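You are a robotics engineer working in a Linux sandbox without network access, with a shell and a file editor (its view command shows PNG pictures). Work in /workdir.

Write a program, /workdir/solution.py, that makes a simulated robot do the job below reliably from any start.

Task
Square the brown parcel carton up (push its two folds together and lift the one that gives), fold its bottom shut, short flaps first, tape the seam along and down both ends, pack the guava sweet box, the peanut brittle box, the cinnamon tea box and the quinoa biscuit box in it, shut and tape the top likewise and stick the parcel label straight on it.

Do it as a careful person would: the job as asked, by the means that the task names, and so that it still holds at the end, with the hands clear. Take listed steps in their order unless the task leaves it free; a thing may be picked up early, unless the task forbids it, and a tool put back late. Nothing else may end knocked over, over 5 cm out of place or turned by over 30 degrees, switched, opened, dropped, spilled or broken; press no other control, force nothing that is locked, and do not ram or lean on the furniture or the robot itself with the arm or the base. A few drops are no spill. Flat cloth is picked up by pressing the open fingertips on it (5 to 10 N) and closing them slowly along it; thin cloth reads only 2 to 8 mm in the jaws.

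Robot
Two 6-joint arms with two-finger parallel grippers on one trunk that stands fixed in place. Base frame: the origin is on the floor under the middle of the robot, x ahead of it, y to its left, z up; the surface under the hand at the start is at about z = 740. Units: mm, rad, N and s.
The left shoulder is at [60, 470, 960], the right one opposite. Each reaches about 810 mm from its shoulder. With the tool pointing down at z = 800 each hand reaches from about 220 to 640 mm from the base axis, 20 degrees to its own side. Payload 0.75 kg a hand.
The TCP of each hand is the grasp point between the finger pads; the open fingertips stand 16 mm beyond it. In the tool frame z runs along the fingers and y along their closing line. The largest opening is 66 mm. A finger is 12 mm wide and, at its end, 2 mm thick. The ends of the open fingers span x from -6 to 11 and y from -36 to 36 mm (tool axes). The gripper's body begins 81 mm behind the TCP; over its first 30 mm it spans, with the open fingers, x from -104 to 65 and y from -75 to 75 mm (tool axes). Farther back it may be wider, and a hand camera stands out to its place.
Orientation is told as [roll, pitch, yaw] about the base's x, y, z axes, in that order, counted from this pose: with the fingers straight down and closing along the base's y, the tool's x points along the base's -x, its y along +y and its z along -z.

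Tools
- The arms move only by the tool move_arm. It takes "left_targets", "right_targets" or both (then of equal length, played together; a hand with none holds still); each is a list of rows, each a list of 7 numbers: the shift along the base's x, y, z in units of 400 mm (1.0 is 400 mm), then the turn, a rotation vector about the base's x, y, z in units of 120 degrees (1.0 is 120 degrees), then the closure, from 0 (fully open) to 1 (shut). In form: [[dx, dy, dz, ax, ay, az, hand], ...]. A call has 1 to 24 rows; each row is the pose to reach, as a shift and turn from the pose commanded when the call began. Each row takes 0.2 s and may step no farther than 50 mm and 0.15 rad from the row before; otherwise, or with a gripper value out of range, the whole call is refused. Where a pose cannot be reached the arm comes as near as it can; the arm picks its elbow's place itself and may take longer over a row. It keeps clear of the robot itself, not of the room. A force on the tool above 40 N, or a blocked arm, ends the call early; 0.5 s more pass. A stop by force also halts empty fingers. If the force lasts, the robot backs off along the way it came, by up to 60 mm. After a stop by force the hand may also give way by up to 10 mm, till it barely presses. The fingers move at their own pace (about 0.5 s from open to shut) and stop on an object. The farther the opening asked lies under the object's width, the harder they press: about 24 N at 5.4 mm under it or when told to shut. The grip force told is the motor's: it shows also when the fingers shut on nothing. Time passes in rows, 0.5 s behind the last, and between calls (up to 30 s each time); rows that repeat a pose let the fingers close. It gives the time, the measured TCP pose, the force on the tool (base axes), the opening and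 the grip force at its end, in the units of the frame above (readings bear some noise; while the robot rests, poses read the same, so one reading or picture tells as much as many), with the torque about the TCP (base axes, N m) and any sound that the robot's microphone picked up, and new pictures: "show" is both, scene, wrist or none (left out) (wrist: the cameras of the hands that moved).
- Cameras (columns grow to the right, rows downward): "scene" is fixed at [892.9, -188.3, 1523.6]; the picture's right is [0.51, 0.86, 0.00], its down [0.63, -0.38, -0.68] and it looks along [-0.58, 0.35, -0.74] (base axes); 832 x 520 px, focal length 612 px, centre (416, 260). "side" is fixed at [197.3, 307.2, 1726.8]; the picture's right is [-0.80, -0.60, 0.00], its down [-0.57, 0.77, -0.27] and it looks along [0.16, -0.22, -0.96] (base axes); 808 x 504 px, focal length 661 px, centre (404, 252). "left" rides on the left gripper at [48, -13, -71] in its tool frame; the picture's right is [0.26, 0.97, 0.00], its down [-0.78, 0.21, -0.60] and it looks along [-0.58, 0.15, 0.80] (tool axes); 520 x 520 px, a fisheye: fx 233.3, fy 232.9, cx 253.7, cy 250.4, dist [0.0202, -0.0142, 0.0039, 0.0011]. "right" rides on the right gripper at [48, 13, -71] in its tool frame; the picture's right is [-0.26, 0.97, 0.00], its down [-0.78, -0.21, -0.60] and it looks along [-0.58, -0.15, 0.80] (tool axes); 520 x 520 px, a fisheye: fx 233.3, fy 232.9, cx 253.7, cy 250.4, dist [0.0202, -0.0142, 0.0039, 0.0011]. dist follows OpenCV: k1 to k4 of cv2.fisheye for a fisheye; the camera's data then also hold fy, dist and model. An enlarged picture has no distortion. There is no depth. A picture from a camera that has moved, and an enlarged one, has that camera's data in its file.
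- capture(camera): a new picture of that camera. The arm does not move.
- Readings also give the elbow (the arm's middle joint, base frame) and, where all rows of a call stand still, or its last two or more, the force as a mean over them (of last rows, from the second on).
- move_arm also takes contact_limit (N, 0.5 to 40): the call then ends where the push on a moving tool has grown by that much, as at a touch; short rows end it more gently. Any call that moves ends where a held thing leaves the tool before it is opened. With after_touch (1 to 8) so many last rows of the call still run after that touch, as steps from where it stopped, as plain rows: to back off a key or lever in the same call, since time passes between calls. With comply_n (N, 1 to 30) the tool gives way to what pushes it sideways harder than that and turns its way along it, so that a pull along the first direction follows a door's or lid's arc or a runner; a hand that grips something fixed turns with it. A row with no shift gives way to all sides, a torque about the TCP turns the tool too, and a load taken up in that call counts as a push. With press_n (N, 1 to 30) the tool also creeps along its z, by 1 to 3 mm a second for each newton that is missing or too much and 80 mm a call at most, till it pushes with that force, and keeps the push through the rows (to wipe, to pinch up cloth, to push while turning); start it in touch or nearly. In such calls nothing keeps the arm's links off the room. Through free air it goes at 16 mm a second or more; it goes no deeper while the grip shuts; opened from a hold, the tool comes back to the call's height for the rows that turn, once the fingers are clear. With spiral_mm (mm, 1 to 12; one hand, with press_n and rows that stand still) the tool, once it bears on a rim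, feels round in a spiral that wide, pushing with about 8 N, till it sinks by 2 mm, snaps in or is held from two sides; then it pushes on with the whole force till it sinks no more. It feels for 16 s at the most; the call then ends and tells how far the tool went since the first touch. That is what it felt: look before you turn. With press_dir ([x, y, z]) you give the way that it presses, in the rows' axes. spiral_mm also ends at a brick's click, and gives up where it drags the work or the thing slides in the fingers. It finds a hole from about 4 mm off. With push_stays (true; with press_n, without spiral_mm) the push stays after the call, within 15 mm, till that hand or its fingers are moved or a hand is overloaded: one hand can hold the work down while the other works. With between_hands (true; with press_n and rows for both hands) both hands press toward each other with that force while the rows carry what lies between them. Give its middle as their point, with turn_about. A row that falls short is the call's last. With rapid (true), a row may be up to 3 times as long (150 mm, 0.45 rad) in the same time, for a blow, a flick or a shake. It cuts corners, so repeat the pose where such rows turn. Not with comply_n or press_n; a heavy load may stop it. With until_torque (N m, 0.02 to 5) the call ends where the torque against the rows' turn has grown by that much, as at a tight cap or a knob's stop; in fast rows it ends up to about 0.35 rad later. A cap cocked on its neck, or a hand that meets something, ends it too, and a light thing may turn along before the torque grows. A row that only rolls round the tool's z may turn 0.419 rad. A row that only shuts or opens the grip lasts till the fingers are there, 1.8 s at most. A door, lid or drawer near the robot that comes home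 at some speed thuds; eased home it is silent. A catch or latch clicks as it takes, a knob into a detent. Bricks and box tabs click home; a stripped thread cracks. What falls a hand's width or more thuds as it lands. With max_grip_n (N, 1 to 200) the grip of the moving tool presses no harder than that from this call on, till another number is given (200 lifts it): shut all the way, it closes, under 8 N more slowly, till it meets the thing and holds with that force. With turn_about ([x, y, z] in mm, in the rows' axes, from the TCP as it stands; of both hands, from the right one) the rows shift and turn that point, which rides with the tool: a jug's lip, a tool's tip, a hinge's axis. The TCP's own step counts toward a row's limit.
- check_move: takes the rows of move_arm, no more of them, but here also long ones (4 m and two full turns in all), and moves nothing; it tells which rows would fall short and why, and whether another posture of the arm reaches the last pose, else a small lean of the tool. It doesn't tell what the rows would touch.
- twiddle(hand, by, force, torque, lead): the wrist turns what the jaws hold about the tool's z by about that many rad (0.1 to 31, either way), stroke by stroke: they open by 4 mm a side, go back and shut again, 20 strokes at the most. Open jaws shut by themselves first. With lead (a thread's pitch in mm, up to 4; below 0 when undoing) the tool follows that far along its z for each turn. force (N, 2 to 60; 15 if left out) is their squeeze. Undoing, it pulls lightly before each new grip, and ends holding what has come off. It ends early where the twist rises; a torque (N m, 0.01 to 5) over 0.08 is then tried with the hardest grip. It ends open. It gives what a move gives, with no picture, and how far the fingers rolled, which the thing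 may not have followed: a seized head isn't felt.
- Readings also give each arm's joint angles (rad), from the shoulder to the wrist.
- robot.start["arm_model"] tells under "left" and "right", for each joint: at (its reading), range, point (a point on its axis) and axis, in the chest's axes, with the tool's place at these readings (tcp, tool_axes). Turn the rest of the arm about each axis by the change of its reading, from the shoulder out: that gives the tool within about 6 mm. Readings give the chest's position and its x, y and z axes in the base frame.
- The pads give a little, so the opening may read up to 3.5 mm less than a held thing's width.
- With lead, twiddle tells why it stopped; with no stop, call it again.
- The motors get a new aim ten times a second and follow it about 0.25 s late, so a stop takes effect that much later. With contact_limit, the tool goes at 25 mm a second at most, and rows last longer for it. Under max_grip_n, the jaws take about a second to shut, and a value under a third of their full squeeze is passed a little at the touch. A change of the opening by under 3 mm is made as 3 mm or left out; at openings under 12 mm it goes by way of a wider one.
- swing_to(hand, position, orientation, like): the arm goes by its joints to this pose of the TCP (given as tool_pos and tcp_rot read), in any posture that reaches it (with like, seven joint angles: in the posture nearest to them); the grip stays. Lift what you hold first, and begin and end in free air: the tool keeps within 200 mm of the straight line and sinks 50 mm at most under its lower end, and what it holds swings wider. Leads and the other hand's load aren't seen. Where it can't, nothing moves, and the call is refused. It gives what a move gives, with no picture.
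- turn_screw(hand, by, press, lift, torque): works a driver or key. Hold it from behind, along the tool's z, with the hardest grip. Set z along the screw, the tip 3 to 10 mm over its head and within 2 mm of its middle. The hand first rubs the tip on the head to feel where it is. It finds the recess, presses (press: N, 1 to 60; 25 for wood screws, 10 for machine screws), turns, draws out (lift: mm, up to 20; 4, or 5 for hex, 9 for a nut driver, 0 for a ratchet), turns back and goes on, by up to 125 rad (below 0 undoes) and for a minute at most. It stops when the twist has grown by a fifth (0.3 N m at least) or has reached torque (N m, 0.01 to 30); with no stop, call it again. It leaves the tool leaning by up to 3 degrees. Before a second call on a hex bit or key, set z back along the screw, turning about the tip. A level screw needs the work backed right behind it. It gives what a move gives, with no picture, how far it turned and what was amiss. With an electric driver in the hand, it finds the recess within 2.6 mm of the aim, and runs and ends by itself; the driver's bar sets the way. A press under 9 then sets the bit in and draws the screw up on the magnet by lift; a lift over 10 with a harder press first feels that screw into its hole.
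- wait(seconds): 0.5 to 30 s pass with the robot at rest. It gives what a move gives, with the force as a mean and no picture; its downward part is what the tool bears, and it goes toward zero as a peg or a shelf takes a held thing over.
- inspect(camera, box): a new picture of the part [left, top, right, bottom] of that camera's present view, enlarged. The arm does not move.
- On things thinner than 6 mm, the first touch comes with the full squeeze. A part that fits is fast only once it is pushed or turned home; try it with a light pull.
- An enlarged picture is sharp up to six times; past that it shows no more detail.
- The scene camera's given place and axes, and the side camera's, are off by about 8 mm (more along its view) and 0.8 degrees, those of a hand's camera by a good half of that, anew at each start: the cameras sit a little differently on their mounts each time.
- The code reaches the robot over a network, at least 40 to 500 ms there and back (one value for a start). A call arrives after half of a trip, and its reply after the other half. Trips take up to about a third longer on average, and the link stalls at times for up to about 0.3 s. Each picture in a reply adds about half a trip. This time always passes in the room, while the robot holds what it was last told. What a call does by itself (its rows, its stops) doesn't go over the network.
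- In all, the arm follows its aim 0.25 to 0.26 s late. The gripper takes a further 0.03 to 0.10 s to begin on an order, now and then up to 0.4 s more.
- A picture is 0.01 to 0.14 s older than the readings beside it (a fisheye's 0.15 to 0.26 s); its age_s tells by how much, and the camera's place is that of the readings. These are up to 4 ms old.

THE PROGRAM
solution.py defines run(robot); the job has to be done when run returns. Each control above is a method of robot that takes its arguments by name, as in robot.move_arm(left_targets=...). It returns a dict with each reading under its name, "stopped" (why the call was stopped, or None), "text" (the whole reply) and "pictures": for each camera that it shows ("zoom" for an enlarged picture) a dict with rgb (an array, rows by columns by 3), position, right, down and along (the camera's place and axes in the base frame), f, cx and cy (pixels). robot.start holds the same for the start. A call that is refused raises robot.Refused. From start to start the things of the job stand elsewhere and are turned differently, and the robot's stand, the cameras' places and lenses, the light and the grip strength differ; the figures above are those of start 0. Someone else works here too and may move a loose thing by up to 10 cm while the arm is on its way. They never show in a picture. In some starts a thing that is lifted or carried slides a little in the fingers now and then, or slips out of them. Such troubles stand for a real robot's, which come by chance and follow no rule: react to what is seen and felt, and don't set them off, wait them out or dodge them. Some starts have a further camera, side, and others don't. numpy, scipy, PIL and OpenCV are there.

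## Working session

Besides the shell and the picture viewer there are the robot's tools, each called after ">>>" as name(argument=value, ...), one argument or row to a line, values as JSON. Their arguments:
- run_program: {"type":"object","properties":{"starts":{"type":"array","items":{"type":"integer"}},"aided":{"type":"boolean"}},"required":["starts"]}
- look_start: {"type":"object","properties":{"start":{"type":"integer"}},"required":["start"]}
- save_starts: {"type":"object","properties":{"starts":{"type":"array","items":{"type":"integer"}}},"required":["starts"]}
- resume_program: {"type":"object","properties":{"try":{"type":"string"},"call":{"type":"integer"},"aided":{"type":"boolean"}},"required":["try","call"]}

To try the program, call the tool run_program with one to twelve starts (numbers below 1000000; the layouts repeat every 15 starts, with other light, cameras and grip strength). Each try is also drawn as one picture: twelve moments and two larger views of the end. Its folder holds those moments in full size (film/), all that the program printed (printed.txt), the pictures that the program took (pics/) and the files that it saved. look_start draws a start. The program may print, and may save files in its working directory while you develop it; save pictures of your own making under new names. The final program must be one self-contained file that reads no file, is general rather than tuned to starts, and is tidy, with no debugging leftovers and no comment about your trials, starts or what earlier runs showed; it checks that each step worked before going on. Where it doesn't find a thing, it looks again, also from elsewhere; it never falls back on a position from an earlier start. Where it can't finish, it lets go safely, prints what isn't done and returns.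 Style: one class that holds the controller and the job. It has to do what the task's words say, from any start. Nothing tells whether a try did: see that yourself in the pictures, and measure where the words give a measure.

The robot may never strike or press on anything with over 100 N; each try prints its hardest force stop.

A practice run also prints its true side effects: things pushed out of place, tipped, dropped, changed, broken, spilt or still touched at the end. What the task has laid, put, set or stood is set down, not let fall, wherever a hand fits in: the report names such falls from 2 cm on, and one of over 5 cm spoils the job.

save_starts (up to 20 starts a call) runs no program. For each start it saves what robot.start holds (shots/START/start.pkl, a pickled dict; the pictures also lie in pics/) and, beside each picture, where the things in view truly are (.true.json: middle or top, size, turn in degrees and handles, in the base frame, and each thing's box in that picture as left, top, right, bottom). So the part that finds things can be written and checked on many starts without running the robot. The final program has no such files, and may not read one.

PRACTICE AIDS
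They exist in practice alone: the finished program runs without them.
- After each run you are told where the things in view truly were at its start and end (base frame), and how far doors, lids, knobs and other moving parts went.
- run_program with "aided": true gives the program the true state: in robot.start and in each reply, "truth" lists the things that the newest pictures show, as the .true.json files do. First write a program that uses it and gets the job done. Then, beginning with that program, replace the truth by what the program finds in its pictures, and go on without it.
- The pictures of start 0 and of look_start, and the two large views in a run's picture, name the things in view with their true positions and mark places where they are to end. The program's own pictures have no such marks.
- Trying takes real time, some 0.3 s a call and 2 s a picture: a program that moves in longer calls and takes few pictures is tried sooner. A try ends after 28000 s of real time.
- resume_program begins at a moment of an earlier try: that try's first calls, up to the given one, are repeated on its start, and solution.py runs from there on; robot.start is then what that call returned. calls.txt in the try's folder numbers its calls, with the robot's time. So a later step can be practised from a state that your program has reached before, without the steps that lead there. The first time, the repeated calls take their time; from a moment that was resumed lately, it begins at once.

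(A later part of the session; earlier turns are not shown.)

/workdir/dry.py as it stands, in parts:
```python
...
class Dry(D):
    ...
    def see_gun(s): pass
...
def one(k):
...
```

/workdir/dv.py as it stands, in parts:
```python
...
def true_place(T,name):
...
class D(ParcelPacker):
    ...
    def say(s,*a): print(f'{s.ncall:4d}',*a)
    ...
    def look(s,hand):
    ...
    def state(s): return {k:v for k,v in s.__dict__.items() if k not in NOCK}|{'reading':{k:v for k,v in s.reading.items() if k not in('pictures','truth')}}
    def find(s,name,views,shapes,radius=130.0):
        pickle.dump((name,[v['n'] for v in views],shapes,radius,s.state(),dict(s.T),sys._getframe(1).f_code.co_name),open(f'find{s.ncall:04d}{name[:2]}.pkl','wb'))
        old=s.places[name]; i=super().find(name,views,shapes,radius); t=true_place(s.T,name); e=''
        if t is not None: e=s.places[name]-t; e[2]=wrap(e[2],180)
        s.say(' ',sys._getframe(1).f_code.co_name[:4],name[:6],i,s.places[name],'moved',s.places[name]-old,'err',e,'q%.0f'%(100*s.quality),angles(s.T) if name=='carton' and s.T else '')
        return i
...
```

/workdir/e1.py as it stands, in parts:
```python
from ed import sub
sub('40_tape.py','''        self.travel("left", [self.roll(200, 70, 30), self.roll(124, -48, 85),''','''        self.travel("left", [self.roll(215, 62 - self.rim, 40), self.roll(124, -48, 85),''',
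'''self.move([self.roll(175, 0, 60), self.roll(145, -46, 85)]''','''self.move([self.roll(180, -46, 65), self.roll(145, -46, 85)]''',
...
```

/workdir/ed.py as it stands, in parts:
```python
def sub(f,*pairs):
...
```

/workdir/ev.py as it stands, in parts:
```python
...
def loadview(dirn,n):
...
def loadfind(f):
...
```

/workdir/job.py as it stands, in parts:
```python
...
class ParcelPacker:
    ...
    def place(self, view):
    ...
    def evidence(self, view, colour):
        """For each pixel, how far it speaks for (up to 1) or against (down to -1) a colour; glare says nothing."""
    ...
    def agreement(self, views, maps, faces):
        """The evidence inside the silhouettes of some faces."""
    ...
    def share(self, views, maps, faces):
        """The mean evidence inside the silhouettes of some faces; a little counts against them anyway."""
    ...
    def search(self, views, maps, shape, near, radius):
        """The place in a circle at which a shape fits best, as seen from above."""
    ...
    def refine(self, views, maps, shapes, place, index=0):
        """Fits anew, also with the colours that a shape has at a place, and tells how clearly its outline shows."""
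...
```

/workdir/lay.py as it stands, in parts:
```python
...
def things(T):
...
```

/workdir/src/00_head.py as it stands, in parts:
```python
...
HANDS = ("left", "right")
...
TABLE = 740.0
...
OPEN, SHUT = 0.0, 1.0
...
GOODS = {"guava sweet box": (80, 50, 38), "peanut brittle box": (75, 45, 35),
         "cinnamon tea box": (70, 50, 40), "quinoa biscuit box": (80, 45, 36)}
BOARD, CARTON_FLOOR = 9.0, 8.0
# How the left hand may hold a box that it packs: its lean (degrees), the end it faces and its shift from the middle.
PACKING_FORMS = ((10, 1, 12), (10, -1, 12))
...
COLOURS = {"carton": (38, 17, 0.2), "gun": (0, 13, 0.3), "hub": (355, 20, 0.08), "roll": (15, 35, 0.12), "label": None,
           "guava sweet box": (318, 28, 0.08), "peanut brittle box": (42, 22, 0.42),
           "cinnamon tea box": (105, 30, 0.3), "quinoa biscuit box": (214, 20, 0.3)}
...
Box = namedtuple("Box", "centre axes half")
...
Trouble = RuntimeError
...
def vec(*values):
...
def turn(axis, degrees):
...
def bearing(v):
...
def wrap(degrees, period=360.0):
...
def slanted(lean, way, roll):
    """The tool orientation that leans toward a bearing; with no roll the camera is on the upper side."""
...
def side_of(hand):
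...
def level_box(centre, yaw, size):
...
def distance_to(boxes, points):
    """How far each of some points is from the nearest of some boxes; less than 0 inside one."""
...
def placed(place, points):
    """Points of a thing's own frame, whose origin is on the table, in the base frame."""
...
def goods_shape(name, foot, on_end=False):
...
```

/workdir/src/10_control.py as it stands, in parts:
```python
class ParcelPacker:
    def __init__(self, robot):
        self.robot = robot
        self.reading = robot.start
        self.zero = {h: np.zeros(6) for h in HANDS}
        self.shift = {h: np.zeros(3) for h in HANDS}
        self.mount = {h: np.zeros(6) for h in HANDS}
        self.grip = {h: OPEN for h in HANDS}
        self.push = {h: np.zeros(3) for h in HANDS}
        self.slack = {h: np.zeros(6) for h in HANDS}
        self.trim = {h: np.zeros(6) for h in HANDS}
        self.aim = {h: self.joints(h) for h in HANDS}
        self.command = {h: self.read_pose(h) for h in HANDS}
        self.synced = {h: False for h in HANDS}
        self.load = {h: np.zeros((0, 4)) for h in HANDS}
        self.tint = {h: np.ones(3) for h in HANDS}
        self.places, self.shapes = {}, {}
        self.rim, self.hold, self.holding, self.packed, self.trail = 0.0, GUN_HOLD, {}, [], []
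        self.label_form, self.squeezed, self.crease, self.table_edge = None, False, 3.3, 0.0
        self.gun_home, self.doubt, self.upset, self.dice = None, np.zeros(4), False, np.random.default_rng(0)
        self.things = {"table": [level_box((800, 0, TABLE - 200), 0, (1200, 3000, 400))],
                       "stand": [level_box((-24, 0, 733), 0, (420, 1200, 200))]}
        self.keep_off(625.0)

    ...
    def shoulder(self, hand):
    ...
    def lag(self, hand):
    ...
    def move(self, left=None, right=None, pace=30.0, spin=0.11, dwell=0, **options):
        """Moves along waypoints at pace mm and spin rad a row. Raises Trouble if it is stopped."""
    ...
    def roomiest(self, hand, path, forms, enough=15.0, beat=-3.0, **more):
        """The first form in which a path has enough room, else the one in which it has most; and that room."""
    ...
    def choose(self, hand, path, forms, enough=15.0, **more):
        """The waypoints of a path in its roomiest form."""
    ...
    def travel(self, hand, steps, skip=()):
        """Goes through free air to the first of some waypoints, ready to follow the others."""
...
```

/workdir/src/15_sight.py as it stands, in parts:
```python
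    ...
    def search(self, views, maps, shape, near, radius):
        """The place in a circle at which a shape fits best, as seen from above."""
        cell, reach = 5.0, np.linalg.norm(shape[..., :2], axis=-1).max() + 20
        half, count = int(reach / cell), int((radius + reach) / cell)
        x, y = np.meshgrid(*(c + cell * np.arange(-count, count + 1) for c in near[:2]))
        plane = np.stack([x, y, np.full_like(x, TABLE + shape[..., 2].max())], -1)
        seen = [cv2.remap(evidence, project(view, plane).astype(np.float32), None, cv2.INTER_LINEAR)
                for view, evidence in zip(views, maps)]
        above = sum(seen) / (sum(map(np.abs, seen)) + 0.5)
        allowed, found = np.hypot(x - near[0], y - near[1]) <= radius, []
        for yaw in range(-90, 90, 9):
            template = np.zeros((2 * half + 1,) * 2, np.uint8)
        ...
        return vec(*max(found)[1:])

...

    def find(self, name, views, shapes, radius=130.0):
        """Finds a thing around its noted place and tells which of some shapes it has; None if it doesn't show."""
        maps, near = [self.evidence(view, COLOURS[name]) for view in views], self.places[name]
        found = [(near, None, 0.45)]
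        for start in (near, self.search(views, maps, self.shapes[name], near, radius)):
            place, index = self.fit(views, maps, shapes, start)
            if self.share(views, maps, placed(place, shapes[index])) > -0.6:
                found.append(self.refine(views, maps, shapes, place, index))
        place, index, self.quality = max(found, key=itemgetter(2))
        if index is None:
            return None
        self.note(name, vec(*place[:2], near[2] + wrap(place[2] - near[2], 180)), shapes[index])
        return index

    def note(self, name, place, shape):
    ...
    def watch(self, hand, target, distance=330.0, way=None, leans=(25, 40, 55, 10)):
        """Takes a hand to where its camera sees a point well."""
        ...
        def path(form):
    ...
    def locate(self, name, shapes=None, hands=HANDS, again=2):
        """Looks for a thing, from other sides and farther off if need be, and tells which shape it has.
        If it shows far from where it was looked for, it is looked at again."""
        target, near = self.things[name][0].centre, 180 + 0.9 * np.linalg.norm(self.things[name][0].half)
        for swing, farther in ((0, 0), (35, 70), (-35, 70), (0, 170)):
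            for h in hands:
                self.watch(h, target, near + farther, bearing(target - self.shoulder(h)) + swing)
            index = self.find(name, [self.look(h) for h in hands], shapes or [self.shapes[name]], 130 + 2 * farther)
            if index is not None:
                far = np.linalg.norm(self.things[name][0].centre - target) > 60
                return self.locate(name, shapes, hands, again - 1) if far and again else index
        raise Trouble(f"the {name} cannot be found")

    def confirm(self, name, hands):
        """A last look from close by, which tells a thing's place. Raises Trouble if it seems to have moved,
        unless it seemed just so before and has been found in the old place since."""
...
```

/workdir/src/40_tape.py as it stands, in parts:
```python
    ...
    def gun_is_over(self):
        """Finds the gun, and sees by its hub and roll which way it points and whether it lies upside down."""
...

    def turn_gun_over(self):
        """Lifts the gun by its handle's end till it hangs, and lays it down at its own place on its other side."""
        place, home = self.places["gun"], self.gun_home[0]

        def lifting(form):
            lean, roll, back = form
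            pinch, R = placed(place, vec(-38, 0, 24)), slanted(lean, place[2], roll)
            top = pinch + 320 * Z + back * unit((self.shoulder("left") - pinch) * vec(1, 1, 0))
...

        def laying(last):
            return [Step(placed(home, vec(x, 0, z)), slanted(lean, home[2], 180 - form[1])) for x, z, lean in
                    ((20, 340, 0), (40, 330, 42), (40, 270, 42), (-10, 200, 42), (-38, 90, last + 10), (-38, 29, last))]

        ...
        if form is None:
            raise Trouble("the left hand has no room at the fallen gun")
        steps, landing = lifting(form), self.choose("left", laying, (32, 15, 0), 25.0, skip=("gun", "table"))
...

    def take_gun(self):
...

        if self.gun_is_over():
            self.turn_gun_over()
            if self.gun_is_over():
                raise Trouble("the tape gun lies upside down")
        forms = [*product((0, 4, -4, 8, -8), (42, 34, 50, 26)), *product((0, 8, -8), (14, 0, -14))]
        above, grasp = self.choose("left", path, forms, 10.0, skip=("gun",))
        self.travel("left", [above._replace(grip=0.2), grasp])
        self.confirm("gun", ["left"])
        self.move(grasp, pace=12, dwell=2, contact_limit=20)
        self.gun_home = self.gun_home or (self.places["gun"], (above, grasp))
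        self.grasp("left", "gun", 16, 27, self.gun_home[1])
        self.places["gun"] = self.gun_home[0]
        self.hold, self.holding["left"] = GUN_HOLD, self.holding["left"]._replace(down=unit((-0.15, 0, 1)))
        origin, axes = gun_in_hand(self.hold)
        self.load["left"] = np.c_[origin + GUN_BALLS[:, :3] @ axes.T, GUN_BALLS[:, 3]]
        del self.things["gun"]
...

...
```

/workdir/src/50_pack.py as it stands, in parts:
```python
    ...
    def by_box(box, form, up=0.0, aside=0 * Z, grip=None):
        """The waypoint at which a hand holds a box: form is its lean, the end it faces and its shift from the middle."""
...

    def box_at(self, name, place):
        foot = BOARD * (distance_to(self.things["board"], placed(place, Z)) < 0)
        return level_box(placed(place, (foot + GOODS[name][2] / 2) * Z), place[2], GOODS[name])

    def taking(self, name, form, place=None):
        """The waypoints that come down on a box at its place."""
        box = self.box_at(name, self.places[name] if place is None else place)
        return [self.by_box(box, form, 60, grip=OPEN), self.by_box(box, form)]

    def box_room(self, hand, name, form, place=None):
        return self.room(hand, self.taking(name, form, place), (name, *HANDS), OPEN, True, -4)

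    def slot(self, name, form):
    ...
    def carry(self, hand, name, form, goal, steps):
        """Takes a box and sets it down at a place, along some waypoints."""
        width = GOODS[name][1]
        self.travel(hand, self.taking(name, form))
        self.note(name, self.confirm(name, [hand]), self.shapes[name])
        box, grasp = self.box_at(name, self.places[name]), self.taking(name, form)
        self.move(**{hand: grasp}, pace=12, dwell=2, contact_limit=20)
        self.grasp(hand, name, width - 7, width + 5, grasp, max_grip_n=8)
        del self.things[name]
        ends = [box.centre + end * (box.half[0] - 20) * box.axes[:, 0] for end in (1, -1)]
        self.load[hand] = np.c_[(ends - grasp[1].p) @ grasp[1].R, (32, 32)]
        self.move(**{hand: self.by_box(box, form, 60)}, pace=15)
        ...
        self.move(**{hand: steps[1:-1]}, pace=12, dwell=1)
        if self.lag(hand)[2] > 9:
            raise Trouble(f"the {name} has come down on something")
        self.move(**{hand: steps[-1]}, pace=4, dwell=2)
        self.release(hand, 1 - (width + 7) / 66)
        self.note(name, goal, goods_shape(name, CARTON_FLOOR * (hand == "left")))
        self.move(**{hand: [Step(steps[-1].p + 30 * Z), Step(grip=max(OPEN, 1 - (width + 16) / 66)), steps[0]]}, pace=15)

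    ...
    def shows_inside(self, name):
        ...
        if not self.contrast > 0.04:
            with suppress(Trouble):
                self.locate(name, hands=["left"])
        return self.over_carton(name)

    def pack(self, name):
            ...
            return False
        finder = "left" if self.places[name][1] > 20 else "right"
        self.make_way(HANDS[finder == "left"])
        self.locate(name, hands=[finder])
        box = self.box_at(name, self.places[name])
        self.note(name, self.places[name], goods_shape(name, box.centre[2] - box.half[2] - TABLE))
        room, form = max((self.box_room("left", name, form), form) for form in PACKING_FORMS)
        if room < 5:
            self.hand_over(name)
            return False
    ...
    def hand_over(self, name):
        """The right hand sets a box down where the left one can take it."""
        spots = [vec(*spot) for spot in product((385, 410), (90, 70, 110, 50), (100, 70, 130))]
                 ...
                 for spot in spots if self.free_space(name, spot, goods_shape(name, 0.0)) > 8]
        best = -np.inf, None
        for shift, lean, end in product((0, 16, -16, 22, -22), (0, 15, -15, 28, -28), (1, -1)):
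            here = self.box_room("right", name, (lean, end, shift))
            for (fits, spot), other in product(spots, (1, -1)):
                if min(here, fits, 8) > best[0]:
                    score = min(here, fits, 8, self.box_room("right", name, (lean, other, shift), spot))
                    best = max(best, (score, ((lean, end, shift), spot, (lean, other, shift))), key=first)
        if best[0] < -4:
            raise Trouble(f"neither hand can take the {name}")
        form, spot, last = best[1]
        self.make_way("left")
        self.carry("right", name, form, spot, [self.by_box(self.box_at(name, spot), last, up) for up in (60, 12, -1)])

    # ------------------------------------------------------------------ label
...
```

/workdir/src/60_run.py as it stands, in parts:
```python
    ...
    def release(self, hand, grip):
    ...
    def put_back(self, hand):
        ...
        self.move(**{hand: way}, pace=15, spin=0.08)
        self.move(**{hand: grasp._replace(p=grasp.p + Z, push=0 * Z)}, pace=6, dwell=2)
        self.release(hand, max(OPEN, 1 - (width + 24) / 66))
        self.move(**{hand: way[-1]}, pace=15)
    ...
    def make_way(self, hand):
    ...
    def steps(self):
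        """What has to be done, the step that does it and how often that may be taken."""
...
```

```bash
cd /workdir; cat > t61.py <<'EOF'
from ev import *
dn='runs/083_start42'
for a,b in ((403,405),(403,407),(405,407),(416,418),(429,433)):
    d,nm,views,shapes,radius,T,who=loadfind(f'{dn}/find{b:04d}gu.pkl'); views=[d.place(loadview(dn,n)[0]) for n in(a,b)]; t=true_place(T,nm)
    maps=[d.evidence(v,COLOURS[nm]) for v in views]; out=[]
    for V,M in((views[:1],maps[:1]),(views[1:],maps[1:]),(views,maps)):
      for e in(0,1):
        sh=goods_shape(nm,9,e); st=d.search(V,M,sh,d.places[nm],130); p,_=d.fit(V,M,[sh],st); p,_,q=d.refine(V,M,[sh],p); out.append('%d: %4.1f y%3.0f q%.2f a%5.0f'%(e,np.hypot(*(p-t)[:2]),p[2]%180,q,d.agreement(V,M,placed(p,sh))))
    print(a,b,' | '.join(out))
EOF
python3 t61.py
```

```text
403 405 0: 31.6 y 18 q0.53 a -172 | 1:  0.9 y107 q0.73 a -420 | 0: 15.8 y 81 q0.51 a  -93 | 1:  6.5 y  4 q0.50 a -160 | 0: 30.8 y 30 q0.44 a -662 | 1:  1.0 y106 q0.79 a -320
403 407 0: 31.6 y 18 q0.53 a -172 | 1:  0.9 y107 q0.73 a -420 | 0: 22.1 y 13 q0.62 a -309 | 1:  1.0 y101 q0.76 a -364 | 0: 30.5 y 26 q0.49 a -937 | 1:  0.8 y106 q0.81 a -792
405 407 0: 15.8 y 81 q0.51 a  -93 | 1:  6.5 y  4 q0.50 a -160 | 0: 22.1 y 13 q0.62 a -309 | 1:  1.0 y101 q0.76 a -364 | 0: 18.3 y  7 q0.54 a-1234 | 1:  1.1 y104 q0.83 a -221
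416 418 0: 31.6 y 18 q0.54 a -329 | 1:  1.0 y105 q0.76 a -604 | 0: 19.0 y 82 q0.52 a  -43 | 1:  8.3 y  8 q0.48 a -286 | 0: 30.0 y 32 q0.41 a -902 | 1:  0.6 y104 q0.79 a -628
429 433 0: 32.2 y 19 q0.53 a -440 | 1:  0.2 y106 q0.72 a -789 | 0: 22.9 y 12 q0.61 a -298 | 1:  1.3 y100 q0.74 a -327 | 0: 28.2 y 19 q0.45 a-1355 | 1:  0.8 y103 q0.82 a-1206
```

```bash
cd /workdir; python3 - <<'EOF'
from ed import sub
sub('15_sight.py','''    def find(self, name, views, shapes, radius=130.0):
        """Finds a thing around its noted place and tells which of some shapes it has; None if it doesn't show."""
        maps, near = [self.evidence(view, COLOURS[name]) for view in views], self.places[name]
        found = [(near, None, 0.45)]
        for start in (near, self.search(views, maps, self.shapes[name], near, radius)):
''','''    def seek(self, name, views, shapes, radius, usual):
        """A thing's place around the noted one, which of some shapes it has (None if it doesn't show) and how clearly."""
        maps, near = [self.evidence(view, COLOURS[name]) for view in views], self.places[name]
        found = [(near, None, 0.45)]
        for start in (near, self.search(views, maps, usual, near, radius)):
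''','''        place, index, self.quality = max(found, key=itemgetter(2))
        if index is None:
            return None
        self.note(name, vec(*place[:2], near[2] + wrap(place[2] - near[2], 180)), shapes[index])
        return index
''','''        place, index, sharpness = max(found, key=itemgetter(2))
        return vec(*place[:2], near[2] + wrap(place[2] - near[2], 180)), index, sharpness

    def find(self, name, views, shapes, radius=130.0):
        """Notes where some views show a thing, and tells which of some shapes it has; None if it doesn't show."""
        place, index, _ = self.seek(name, views, shapes, radius, self.shapes[name])
        if index is not None:
            self.note(name, place, shapes[index])
        return index
''','''        target, near = self.things[name][0].centre, 180 + 0.9 * np.linalg.norm(self.things[name][0].half)
        for swing''','''        target, near = self.things[name][0].centre, 180 + 0.9 * np.linalg.norm(self.things[name][0].half)
        noted = self.places[name], self.shapes[name]
        for swing''','''            if index is not None:
                far = np.linalg.norm(self.things[name][0].centre - target) > 60
                return self.locate(name, shapes, hands, again - 1) if far and again else index
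''','''            if index is not None:
                if not again or np.linalg.norm(self.things[name][0].centre - target) <= 60:
                    return index
                with suppress(Trouble):
                    return self.locate(name, shapes, hands, again - 1)
                self.note(name, *noted)
''','''allowed, found = np.hypot(x - near[0], y - near[1]) <= radius, []''','''allowed, found = (np.hypot(x - near[0], y - near[1]) <= radius) & (x > 200) & (x < 760), []''')
sub('50_pack.py','''    def box_at(self, name, place):
        foot = BOARD * (distance_to(self.things["board"], placed(place, Z)) < 0)
        return level_box(placed(place, (foot + GOODS[name][2] / 2) * Z), place[2], GOODS[name])

    def taking(self, name, form, place=None):
        """The waypoints that come down on a box at its place."""
        box = self.box_at(name, self.places[name] if place is None else place)
        return [self.by_box(box, form, 60, grip=OPEN), self.by_box(box, form)]

    def box_room(self, hand, name, form, place=None):
        return self.room(hand, self.taking(name, form, place), (name, *HANDS), OPEN, True, -4)
''','''    def ground(self, place):
        return BOARD * (distance_to(self.things["board"], placed(place, Z)) < 0)

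    def box_at(self, name, spot=None):
        """A box as it has been seen, or lying flat at a spot."""
        place, (raised, on_end) = (self.places[name], self.lie) if spot is None else (spot, LIES[0])
        half = vec(*GOODS[name]) / 2
        return Box(placed(place, (self.ground(place) + raised + half[0 if on_end else 2]) * Z),
                   turn(Z, place[2]) @ turn(Y, 90 * on_end), half)

    def taking(self, name, form, spot=None):
        """The waypoints that come down on a box."""
        box = self.box_at(name, spot)
        return [self.by_box(box, form, 60, grip=OPEN), self.by_box(box, form)]

    def box_room(self, hand, name, form, spot=None):
        return self.room(hand, self.taking(name, form, spot), (name, *HANDS), OPEN, True, -4)

    def see_box(self, name):
        """Finds a box. If it has moved, a look from another side tells how it lies."""
        def shape(lie):
            return goods_shape(name, self.ground(self.places[name]) + lie[0], lie[1])

        before, hand = self.places[name], "left" if self.places[name][1] > 20 else "right"
        self.make_way(HANDS[hand == "left"])
        self.locate(name, hands=[hand])
        place, target = self.places[name], self.things[name][0].centre
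        if np.abs(place - before).max() > 8:
            view = self.look(hand)
            self.watch(hand, target, 230, bearing(target - self.shoulder(hand)) + 45 * side_of(hand))
            views = [view, self.look(hand)]
            place, _, _, self.lie = max(((*self.seek(name, views, [shape(lie)], 70, shape(lie)), lie) for lie in LIES),
                                        key=lambda found: found[2] - 0.06 * any(found[3]))
        self.note(name, place, shape(self.lie))
''','''        width = GOODS[name][1]
        self.travel(hand, self.taking(name, form))
        self.note(name, self.confirm(name, [hand]), self.shapes[name])
        box, grasp = self.box_at(name, self.places[name]), self.taking(name, form)
        self.move(**{hand: grasp}, pace=12, dwell=2, contact_limit=20)
        self.grasp(hand, name, width - 7, width + 5, grasp, max_grip_n=8)
        del self.things[name]
''','''        self.travel(hand, self.taking(name, form))
        self.note(name, self.confirm(name, [hand]), self.shapes[name])
        box, grasp = self.box_at(name), self.taking(name, form)
        self.move(**{hand: grasp}, pace=12, dwell=2, contact_limit=20)
        self.grasp(hand, name, GOODS[name][2] - 5, GOODS[name][1] + 5, grasp, max_grip_n=8 + abs(form[2]) / 6)
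        width = self.width(hand)
        del self.things[name]
''','''        if self.lag(hand)[2] > 9:
            raise Trouble(f"the {name} has come down on something")
        self.move(**{hand: steps[-1]}, pace=4, dwell=2)
        self.release(hand, 1 - (width + 7) / 66)
        self.note(name, goal, goods_shape(name, CARTON_FLOOR * (hand == "left")))
''','''        inside = distance_to(self.things["carton"], placed(goal, 50 * Z)) < 0
        if inside and self.lag(hand)[2] > 9:
            raise Trouble(f"the {name} has come down on something")
        self.move(**{hand: steps[-1]}, pace=4, dwell=2)
        self.release(hand, 1 - (width + 8) / 66)
        self.note(name, goal, goods_shape(name, CARTON_FLOOR * inside))
        self.lie = LIES[0]
''','''        finder = "left" if self.places[name][1] > 20 else "right"
        self.make_way(HANDS[finder == "left"])
        self.locate(name, hands=[finder])
        box = self.box_at(name, self.places[name])
        self.note(name, self.places[name], goods_shape(name, box.centre[2] - box.half[2] - TABLE))
        room, form = max((self.box_room("left", name, form), form) for form in PACKING_FORMS)
        if room < 5:
''','''        self.see_box(name)
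        room, form = max((self.box_room("left", name, form), form) for form in PACKING_FORMS)
        if room < 5 or self.lie[1]:
''','''        """The right hand sets a box down where the left one can take it."""''','''        """Either hand lays a box flat where the left one can take it to the carton."""''',
'''        best = -np.inf, None
        for shift, lean, end in product((0, 16, -16, 22, -22), (0, 15, -15, 28, -28), (1, -1)):
            here = self.box_room("right", name, (lean, end, shift))
            for (fits, spot), other in product(spots, (1, -1)):
                if min(here, fits, 8) > best[0]:
                    score = min(here, fits, 8, self.box_room("right", name, (lean, other, shift), spot))
                    best = max(best, (score, ((lean, end, shift), spot, (lean, other, shift))), key=first)
        if best[0] < -4:
            raise Trouble(f"neither hand can take the {name}")
        form, spot, last = best[1]
        self.make_way("left")
        self.carry("right", name, form, spot, [self.by_box(self.box_at(name, spot), last, up) for up in (60, 12, -1)])
''','''        best, leans = (-4.0, None), (45, -45, 35, -35) if self.lie[1] else (0, 15, -15, 28, -28)
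        for hand, shift, lean, end in product(HANDS[::-1], (0, 14, -14, 22, -22), leans, (1, -1)):
            here = min(self.box_room(hand, name, (lean, end, shift)), 8 - abs(shift) / 4)
            for (fits, spot), other in product(spots, (1, -1)):
                if min(here, fits) > best[0]:
                    score = min(here, fits, self.box_room(hand, name, (lean, other, shift), spot))
                    best = max(best, (score, (hand, (lean, end, shift), spot, (lean, other, shift))), key=first)
        if best[1] is None:
            self.note(name, self.places[name] + 180 * Z, self.shapes[name])
            raise Trouble(f"neither hand can take the {name}")
        hand, form, spot, last = best[1]
        self.make_way(HANDS[hand == "left"])
        self.carry(hand, name, form, spot, [self.by_box(self.box_at(name, spot), last, up) for up in (60, 12, -1)])
''')
sub('00_head.py','''# How the left hand may hold''','''# How a box may lie: how high over the ground, and whether on end.
LIES = ((0, False), (0, True), (37, False))
# How the left hand may hold''')
sub('10_control.py','''self.label_form, self.squeezed, self.crease, self.table_edge = None, False, 3.3, 0.0''','''self.label_form, self.squeezed, self.crease, self.table_edge, self.lie = None, False, 3.3, 0.0, LIES[0]''')
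sub('60_run.py','''        self.move(**{hand: grasp._replace(p=grasp.p + Z, push=0 * Z)}, pace=6, dwell=2)
''','''        with suppress(Trouble):
            self.move(**{hand: grasp._replace(p=grasp.p + Z, push=0 * Z)}, pace=6, dwell=2, contact_limit=25)
''')
sub('40_tape.py','''    def turn_gun_over(self):
        """Lifts the gun by its handle's end till it hangs, and lays it down at its own place on its other side."""
        place, home = self.places["gun"], self.gun_home[0]
''','''    def fetch_gun(self, over):
        """Lifts the gun by its handle's end till it hangs, and lays it down at its own place, right side up."""
        place, home = self.places["gun"], self.gun_home[0] if self.gun_home else self.places["gun"]
''','''placed(place, vec(-38, 0, 24))''','''placed(place, vec(-38, 0, 29 - 5 * over))''',
'''slanted(lean, home[2], 180 - form[1])) for''','''slanted(lean, home[2], (form[1] + 180 * over) % 360)) for''',
'''raise Trouble("the left hand has no room at the fallen gun")''','''raise Trouble("the left hand has no room at the tape gun")''',
'''        if self.gun_is_over():
            self.turn_gun_over()
            if self.gun_is_over():
                raise Trouble("the tape gun lies upside down")
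        forms = [*product((0, 4, -4, 8, -8), (42, 34, 50, 26)), *product((0, 8, -8), (14, 0, -14))]
        above, grasp = self.choose("left", path, forms, 10.0, skip=("gun",))
''','''        forms = [*product((0, 4, -4, 8, -8), (42, 34, 50, 26)), *product((0, 8, -8), (14, 0, -14))]
        for _ in range(3):
            over = self.gun_is_over()
            form = not over and self.roomiest("left", path, forms, 10.0, skip=("gun",))[1]
            if form:
                break
            self.fetch_gun(over)
        else:
            raise Trouble("the tape gun lies so that it cannot be taken")
        above, grasp = path(form)
''')
EOF
python3 - <<'EOF'
import re
s=open('/workdir/dv.py').read()
s=s.replace("    def find(s,name,views,shapes,radius=130.0):","    def seek(s,*a):\n        r=super().seek(*a); s.quality=r[2]\n        if sys._getframe(1).f_code.co_name!='find': s.say('    seek',a[0][:6],r[0],r[1],'%.2f'%r[2])\n        return r\n    def find(s,name,views,shapes,radius=130.0):")
open('/workdir/dv.py','w').write(s)
EOF
python3 build.py; cat dry.py dryall.sh
```

```text
import os,sys,io,contextlib
os.environ['DRY']='1'
from dv import *
import lay
from multiprocessing import Pool
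class Dry(D):
    def joints(s,h): return s.aim[h] if hasattr(s,'aim') and h in s.aim else s.read_joints(h)
    def sync(s,h): pass
    def swing(s,h,q):
        s.ncall+=1; s.say('   swing',h,np.round(s.aim[h]*57.3),np.round((q-s.aim[h])*57.3),list(s.holding),sys._getframe(2).f_code.co_name); s.aim[h]=q
    def look(s,h): return dict(hand=h)
    def tour(s): s.move(*(Step(vec(330,-300*side_of(h),1040),DOWN,joints=True) for h in HANDS)); return []
    def find(s,name,views,shapes,radius=130.):
        if s.stage==0: p=true_place(s.T0,name); p[2]=wrap(p[2],180); s.note(name,p,shapes[0]); return 0
        if name=='carton' and JIT: s.note(name,s.places[name]+s.rng.uniform(-1,1,3)*JIT*vec(1,1,.4),s.shapes[name])
        return next((i for i,x in enumerate(shapes) if x.shape==s.shapes[name].shape and np.allclose(x,s.shapes[name])),len(shapes)-1)
    def confirm(s,name,*a): return s.places[name]
    def shows_inside(s,name): return True
    def evidence(s,*a): return np.zeros((4,4))
    def silhouette(s,*a): return np.zeros((4,4))
    def refine(s,v,m,sh,place): return place,0,1
    def see_gun(s): pass
    def fit(s,v,m,sh,place): return place,0
    def tape_shows(s,v,e): return np.ones(len(e),bool)
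    def width(s,h): return 66*(1-s.grip[h])
    def grasp(s,h,name,*a,**k): s.move(**{h:Step(grip=1-(a[0]+a[1])/132)}); s.holding[h]=Held(name,40,-5,-s.aimed(h)[1][2],a[2] if len(a)>2 else None)
    def play(s,rows,options):
        s.ncall+=1; worst=(999,'',''); lim=(999,)
        for i in range(len(next(iter(rows.values())))):
            for h,path in rows.items(): s.aim[h],s.grip[h],s.push[h]=path[i]
            for h in rows:
                worst=min(worst,(*min((g,n) for n,g in s.clearances(h,s.aim[h],skip=('carton',),fingers=False).items()),h)); q=s.aim[h]
                lim=min(lim,(150*np.minimum(q-JOINT_RANGE[:,0],JOINT_RANGE[:,1]-q).min(),'lim',h),(605.9-np.linalg.norm(s.arm_chain(h,q)[0][3]-s.shoulder(h)),'reach',h))
        fr=sys._getframe(1)
        while fr.f_code.co_name in('play','play_all','move','call'): fr=fr.f_back
        for w in (worst,lim):
            if w[0]<8 and not (w[1] in('table','board') and len(s.load[w[2]])) and w[1]!='tilt' and not (w[1]=='label' and 'label' in fr.f_code.co_name) and not (w[1]=='gun' and fr.f_code.co_name in('take_gun','grasp','release','put_back')): s.say('   near %.0f'%w[0],*w[1:],fr.f_code.co_name,fr.f_lineno)
        s.reading=dict(s.reading,clock=s.reading['clock']+.2*(i+1)+1.0,left_wrist_torque=[0,0,0])
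        if 'tape_right'==fr.f_code.co_name and np.linalg.norm(s.push['left'][:2])>5: s.reading['left_wrist_torque']=list(-.5*s.pose('left')[1][:,2])
        return i+1
JIT=float(os.environ.get('JIT',0))
def one(k):
    f=(glob.glob(f'/workdir/runs/054_start{k}/views.pkl')+glob.glob(f'/workdir/runs/011_start{k}/views.pkl'))[0]
    o=io.StringIO()
    with contextlib.redirect_stdout(o):
        R=lay.Fake(k); R.Refused=KeyError; d=Dry(R); d.T0=pickle.load(open(f,'rb'))[4]; d.rng=np.random.default_rng(k); d.go(int(os.environ.get('LAST',99)))
    return o.getvalue()
if __name__=='__main__':
    ks=[int(a) for a in sys.argv[1:]] or range(15)
    for k,o in zip(ks,Pool(2).map(one,ks)):
        print('--- start',k); print(o if len(ks)==1 else '\n'.join(l for l in o.split('\n') if '==' not in l and l))
cd /workdir; python3 build.py && OMP_NUM_THREADS=1 python3 dry.py "$@" > /tmp/dry.txt; awk '/^---/{s=$3} /TROUBLE/{print s,$0} /END/{e=e" "s":"$4} END{print e}' /tmp/dry.txt | cut -c1-220
awk '/^---/{s=$3} /near/{k=$4" "$5" "$6" "$7" "$8; if(last[k]!=s){n[k]=n[k]" "s}; last[k]=s; if(!(k in m)||$3<m[k])m[k]=$3} END{for(k in n)print k,"min",m[k],"in",n[k]}' /tmp/dry.txt | sort
```

```bash
cd /workdir; python3 - <<'EOF'
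import re
s=open('src/50_pack.py').read()
s=s.replace('self.lie = ','self.lies[name] = ').replace('self.lie)','self.lies[name])').replace('self.lie[1]','self.lies[name][1]')
s=s.replace('''            place, _, _, self.lies[name] = max(((*self.seek(name, views, [shape(lie)], 70, shape(lie)), lie) for lie in LIES),
                                        key=lambda found: found[2] - 0.06 * any(found[3]))''','''            found = [(*self.seek(name, views, [shape(lie)], 70, shape(lie)), lie) for lie in LIES]
            place, _, _, self.lies[name] = max(found, key=lambda one: one[2] - 0.06 * any(one[3]))''')
open('src/50_pack.py','w').write(s)
from ed import sub
sub('10_control.py','''self.label_form, self.squeezed, self.crease, self.table_edge, self.lie = None, False, 3.3, 0.0, LIES[0]''','''self.label_form, self.squeezed, self.crease, self.table_edge = None, False, 3.3, 0.0''','''        self.places, self.shapes = {}, {}''','''        self.places, self.shapes, self.lies = {}, {}, dict.fromkeys(GOODS, LIES[0])''')
s=open('dry.py').read()
s=s.replace("    def see_gun(s): pass","    def see_gun(s): pass\n    def share(s,*a): return 0.\n    def seek(s,name,*a): return s.places[name],0,1.")
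open('dry.py','w').write(s)
EOF
grep -n "self.lie\b" src/*.py; bash dryall.sh
```

```text
 0:24 1:24 2:24 3:24 4:24 5:24 6:24 7:24 8:24 9:24 10:24 11:24 12:24 13:24 14:24
background left put_back 1812  min -37 in  9
background left put_back 1814  min -37 in  9
background left take_gun 1455  min -37 in  9
background left travel 703  min -37 in  9
label right carry 1617  min -1 in  2 10 11
lim left grasp 28  min 6 in  5
lim right carry 1629  min 8 in  5
lim right release 1795  min 8 in  5
quinoa biscuit box right slide min 8 in  5
reach left carry 1617  min 3 in  5 9
reach left carry 1623  min 3 in  5 9
reach left stand_up 1197  min 6 in  1 4 5
reach left travel 703  min 3 in  5 9
table left both 1133  min 4 in  1 2 3 4 5 6 7 8 9 10 11 12 13 14
```

```bash
cd /workdir; cp sol_dev.py solution.py; cat solution.py; rm -rf src_083; cp -r src src_085; df -h . | tail -1; du -sh runs
```

```text
import sys; sys.path.insert(0,'/workdir')
from dv import *
def run(robot): quiet(robot,strict=False)
/dev/vda        252G  9.5G   72G  12% /
7.9G	runs
```

>>> run_program(
  starts=[54,55,56,57,58,59,60,61,62,63,64,65],
  aided=true,
)

```text
start 54: the program ran to its end; ended at 1692 s after 722 calls; force stops 0; side effects: none; picture: runs/085_start54/film.png
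truly, at the start (base frame, mm): brown parcel carton middle [466.0, 259.0, 742.0], turned -86.0 degrees; guava sweet box middle [451.0, -200.0, 768.0], turned 86.0 degrees; brown parcel carton inside top [421.0, 256.0, 818.0], turned -86.0 degrees; peanut brittle box middle [459.0, -88.0, 766.0], turned 86.0 degrees; cinnamon tea box middle [365.0, -193.0, 769.0], turned 86.0 degrees; quinoa biscuit box middle [373.0, -81.0, 767.0], turned 86.0 degrees; parcel label middle [584.0, -68.0, 815.0], turned -90.0 degrees; brown parcel carton front bottom flap middle [377.0, 253.0, 742.0], turned to 0.0 degrees (shut 90.0, open 0.0); brown parcel carton back bottom flap middle [387.0, 104.0, 751.0], turned to 0.0 degrees (shut 90.0, open 0.0); brown parcel carton left bottom flap middle [379.0, 288.0, 748.0], turned to 0.0 degrees (shut 90.0, open 0.0); brown parcel carton back wall middle [476.0, 110.0, 751.0], turned to 178.0 degrees (shut 90.0, open 0.0); brown parcel carton left wall middle [463.0, 294.0, 748.0], turned to 2.0 degrees (shut 90.0, open 0.0); brown parcel carton front top flap middle [554.0, 265.0, 742.0], turned to 0.0 degrees (shut 90.0, open 0.0); brown parcel carton left top flap middle [548.0, 300.0, 748.0], turned to 0.0 degrees (shut 90.0, open 0.0); brown parcel carton back top flap middle [565.0, 116.0, 751.0], turned to 0.0 degrees (shut 90.0, open 0.0); goods board middle [412.0, -140.0, 744.0], turned 86.0 degrees
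truly, at the end (base frame, mm): brown parcel carton middle [483.0, 241.0, 792.0], turned -102.0 degrees; guava sweet box middle [462.0, 306.0, 766.0], turned 74.0 degrees; brown parcel carton inside top [408.0, 258.0, 748.0], turned -102.0 degrees; peanut brittle box middle [434.0, 195.0, 765.0], turned -99.0 degrees; cinnamon tea box middle [382.0, 323.0, 767.0], turned -100.0 degrees; quinoa biscuit box middle [355.0, 212.0, 765.0], turned 75.0 degrees; parcel label middle [376.0, 259.0, 845.0], turned -13.0 degrees; brown parcel carton left top flap middle [424.0, 327.0, 839.0], turned to 90.0 degrees (shut 90.0, open 0.0); brown parcel carton back top flap middle [369.0, 261.0, 843.0], turned to 90.3 degrees (shut 90.0, open 0.0); brown parcel carton front top flap middle [445.0, 250.0, 843.0], turned to 90.2 degrees (shut 90.0, open 0.0); brown parcel carton back wall middle [332.0, 270.0, 792.0], turned to 92.0 degrees (shut 90.0, open 0.0); brown parcel carton left wall middle [431.0, 365.0, 792.0], turned to 88.0 degrees (shut 90.0, open 0.0); brown parcel carton right top flap middle [390.0, 184.0, 839.0], turned to 90.0 degrees (shut 90.0, open 0.0); brown parcel carton left bottom flap middle [424.0, 327.0, 745.0], turned to 89.7 degrees (shut 90.0, open 0.0); brown parcel carton back bottom flap middle [369.0, 261.0, 742.0], turned to 90.0 degrees (shut 90.0, open 0.0); brown parcel carton right wall middle [383.0, 146.0, 792.0], turned to 88.0 degrees (shut 90.0, open 0.0)
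truly, parts that move: brown parcel carton front bottom flap turns from 90 (shut) to 0 (open) degrees: 0 at the start, 0 to 90.3 on the way, 90 at the end; brown parcel carton back bottom flap turns from 90 (shut) to 0 (open) degrees: 0 at the start, -4.1 to 90.3 on the way, 90 at the end; brown parcel carton left bottom flap turns from 90 (shut) to 0 (open) degrees: 0 at the start, 0 to 141.4 on the way, 89.7 at the end; brown parcel carton back wall turns from 90 (shut) to 0 (open) degrees: 178 at the start, 45 to 178 on the way, 92 at the end; brown parcel carton left wall turns from 90 (shut) to 0 (open) degrees: 2 at the start, 2 to 135 on the way, 88 at the end; brown parcel carton front top flap turns from 90 (shut) to 0 (open) degrees: 0 at the start, -3.5 to 90.3 on the way, 90.2 at the end; brown parcel carton left top flap turns from 90 (shut) to 0 (open) degrees: 0 at the start, -0.5 to 132.4 on the way, 90 at the end; brown parcel carton back top flap turns from 90 (shut) to 0 (open) degrees: 0 at the start, -1.4 to 90.3 on the way, 90.3 at the end
 434 TROUBLE the cinnamon tea box seems to have moved [('<lambda>', 1872), ('pack', 1667), ('carry', 1615)]
 722 END stage 24 t=1692

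start 55: the program ran to its end; ended at 1700 s after 773 calls; force stops 1, the hardest at 46 N; side effects: none; picture: runs/085_start55/film.png
truly, at the start (base frame, mm): guava sweet box middle [415.0, -50.0, 768.0], turned -85.0 degrees; brown parcel carton inside top [499.0, 308.0, 818.0], turned -96.0 degrees; peanut brittle box middle [425.0, -162.0, 766.0], turned -85.0 degrees; cinnamon tea box middle [501.0, -43.0, 769.0], turned -85.0 degrees; quinoa biscuit box middle [510.0, -154.0, 767.0], turned -85.0 degrees; parcel label middle [624.0, -91.0, 815.0], turned -74.0 degrees; brown parcel carton front bottom flap middle [455.0, 313.0, 742.0], turned to 0.0 degrees (shut 90.0, open 0.0); brown parcel carton left bottom flap middle [462.0, 347.0, 748.0], turned to 0.0 degrees (shut 90.0, open 0.0); brown parcel carton back bottom flap middle [439.0, 163.0, 751.0], turned to 0.0 degrees (shut 90.0, open 0.0); brown parcel carton left wall middle [547.0, 338.0, 748.0], turned to 2.0 degrees (shut 90.0, open 0.0); brown parcel carton right bottom flap middle [440.0, 128.0, 744.0], turned to -0.0 degrees (shut 90.0, open 0.0); brown parcel carton back wall middle [528.0, 154.0, 751.0], turned to 178.0 degrees (shut 90.0, open 0.0); brown parcel carton right wall middle [524.0, 119.0, 744.0], turned to 2.0 degrees (shut 90.0, open 0.0); brown parcel carton left top flap middle [631.0, 330.0, 748.0], turned to 0.0 degrees (shut 90.0, open 0.0); brown parcel carton front top flap middle [631.0, 294.0, 742.0], turned to 0.0 degrees (shut 90.0, open 0.0); brown parcel carton back top flap middle [616.0, 145.0, 751.0], turned to 0.0 degrees (shut 90.0, open 0.0)
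truly, at the end (base frame, mm): brown parcel carton middle [488.0, 206.0, 792.0], turned -104.0 degrees; guava sweet box middle [473.0, 269.0, 766.0], turned 80.0 degrees; brown parcel carton inside top [413.0, 224.0, 748.0], turned -104.0 degrees; peanut brittle box middle [443.0, 170.0, 765.0], turned -99.0 degrees; cinnamon tea box middle [391.0, 297.0, 767.0], turned -101.0 degrees; quinoa biscuit box middle [360.0, 190.0, 765.0], turned 73.0 degrees; parcel label middle [378.0, 231.0, 845.0], turned -13.0 degrees; brown parcel carton left top flap middle [431.0, 293.0, 839.0], turned to 90.0 degrees (shut 90.0, open 0.0); brown parcel carton back top flap middle [375.0, 229.0, 843.0], turned to 90.3 degrees (shut 90.0, open 0.0); red tape gun middle [395.0, 478.0, 799.0], turned 115.0 degrees; brown parcel carton left wall middle [439.0, 330.0, 792.0], turned to 88.1 degrees (shut 90.0, open 0.0); brown parcel carton back wall middle [338.0, 238.0, 792.0], turned to 91.9 degrees (shut 90.0, open 0.0); brown parcel carton front top flap middle [451.0, 215.0, 843.0], turned to 90.2 degrees (shut 90.0, open 0.0); brown parcel carton right top flap middle [394.0, 151.0, 839.0], turned to 90.0 degrees (shut 90.0, open 0.0); brown parcel carton left bottom flap middle [431.0, 293.0, 745.0], turned to 89.7 degrees (shut 90.0, open 0.0); brown parcel carton back bottom flap middle [375.0, 229.0, 742.0], turned to 90.0 degrees (shut 90.0, open 0.0)
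truly, parts that move: brown parcel carton front bottom flap turns from 90 (shut) to 0 (open) degrees: 0 at the start, -0.4 to 90.3 on the way, 90 at the end; brown parcel carton left bottom flap turns from 90 (shut) to 0 (open) degrees: 0 at the start, 0 to 140.7 on the way, 89.7 at the end; brown parcel carton back bottom flap turns from 90 (shut) to 0 (open) degrees: 0 at the start, -4.8 to 90.3 on the way, 90 at the end; brown parcel carton left wall turns from 90 (shut) to 0 (open) degrees: 2 at the start, 2 to 135 on the way, 88.1 at the end; brown parcel carton right bottom flap turns from 90 (shut) to 0 (open) degrees: -0 at the start, -0.1 to 140 on the way, 89.7 at the end; brown parcel carton back wall turns from 90 (shut) to 0 (open) degrees: 178 at the start, 45 to 178 on the way, 91.9 at the end; brown parcel carton right wall turns from 90 (shut) to 0 (open) degrees: 2 at the start, 2 to 135 on the way, 88.1 at the end; brown parcel carton left top flap turns from 90 (shut) to 0 (open) degrees: 0 at the start, -0.8 to 132.4 on the way, 90 at the end
 618 !! stopped in row 16 (left hand): the held thing left the tool; the commanded pose is now the measured one
 619 TROUBLE the gun has slipped from the left hand [('tape', 1493), ('put_back', 1811), ('travel', 703)]
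 639 TROUBLE the gun cannot be found [('gun_back', 1459), ('gun_is_over', 1390), ('locate', 969)]
 647 TROUBLE the gun cannot be found [('gun_back', 1459), ('gun_is_over', 1390), ('locate', 969)]
 655 TROUBLE the gun cannot be found [('gun_back', 1459), ('gun_is_over', 1390), ('locate', 969)]
 674 !! stopped in row 19 (left hand): the force on the tool passed its limit at 46 N (the readings are from after the stop); the commanded pose is now the measured one
 674 TROUBLE a move was cut short (stopped in row 19 (left hand): the force on the tool passed its limit at 46 N (the readings are from after the stop); the commanded pose is now the measured one) [('
 685 TROUBLE the gun seems to have moved [('gun_back', 1461), ('take_gun', 1441), ('fetch_gun', 1419)]
 697 TROUBLE the gun seems to have moved [('gun_back', 1461), ('take_gun', 1441), ('fetch_gun', 1419)]
 709 TROUBLE the gun seems to have moved [('gun_back', 1461), ('take_gun', 1441), ('fetch_gun', 1419)]
 709 FAILED (goes on) put the tape gun back the gun seems to have moved
 773 END stage 24 t=1700

start 56: the program ran to its end; ended at 1597 s after 701 calls; force stops 0; side effects: none; picture: runs/085_start56/film.png
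truly, at the start (base frame, mm): brown parcel carton middle [372.0, 294.0, 742.0], turned -88.0 degrees; guava sweet box middle [328.0, -54.0, 768.0], turned -89.0 degrees; brown parcel carton inside top [327.0, 292.0, 818.0], turned -88.0 degrees; peanut brittle box middle [331.0, -166.0, 766.0], turned -89.0 degrees; cinnamon tea box middle [414.0, -52.0, 769.0], turned -89.0 degrees; quinoa biscuit box middle [417.0, -164.0, 767.0], turned -89.0 degrees; parcel label middle [533.0, -31.0, 815.0], turned -110.0 degrees; goods board middle [373.0, -109.0, 744.0], turned -89.0 degrees; brown parcel carton right bottom flap middle [294.0, 106.0, 744.0], turned to -0.0 degrees (shut 90.0, open 0.0); brown parcel carton left wall middle [371.0, 329.0, 748.0], turned to 2.0 degrees (shut 90.0, open 0.0); brown parcel carton back wall middle [377.0, 144.0, 751.0], turned to 178.0 degrees (shut 90.0, open 0.0); label feeder middle [557.0, -40.0, 777.0], turned -110.0 degrees; brown parcel carton back bottom flap middle [289.0, 141.0, 751.0], turned to 0.0 degrees (shut 90.0, open 0.0); brown parcel carton left top flap middle [456.0, 332.0, 748.0], turned to 0.0 degrees (shut 90.0, open 0.0); brown parcel carton front top flap middle [461.0, 297.0, 742.0], turned to 0.0 degrees (shut 90.0, open 0.0); brown parcel carton left bottom flap middle [286.0, 326.0, 748.0], turned to 0.0 degrees (shut 90.0, open 0.0)
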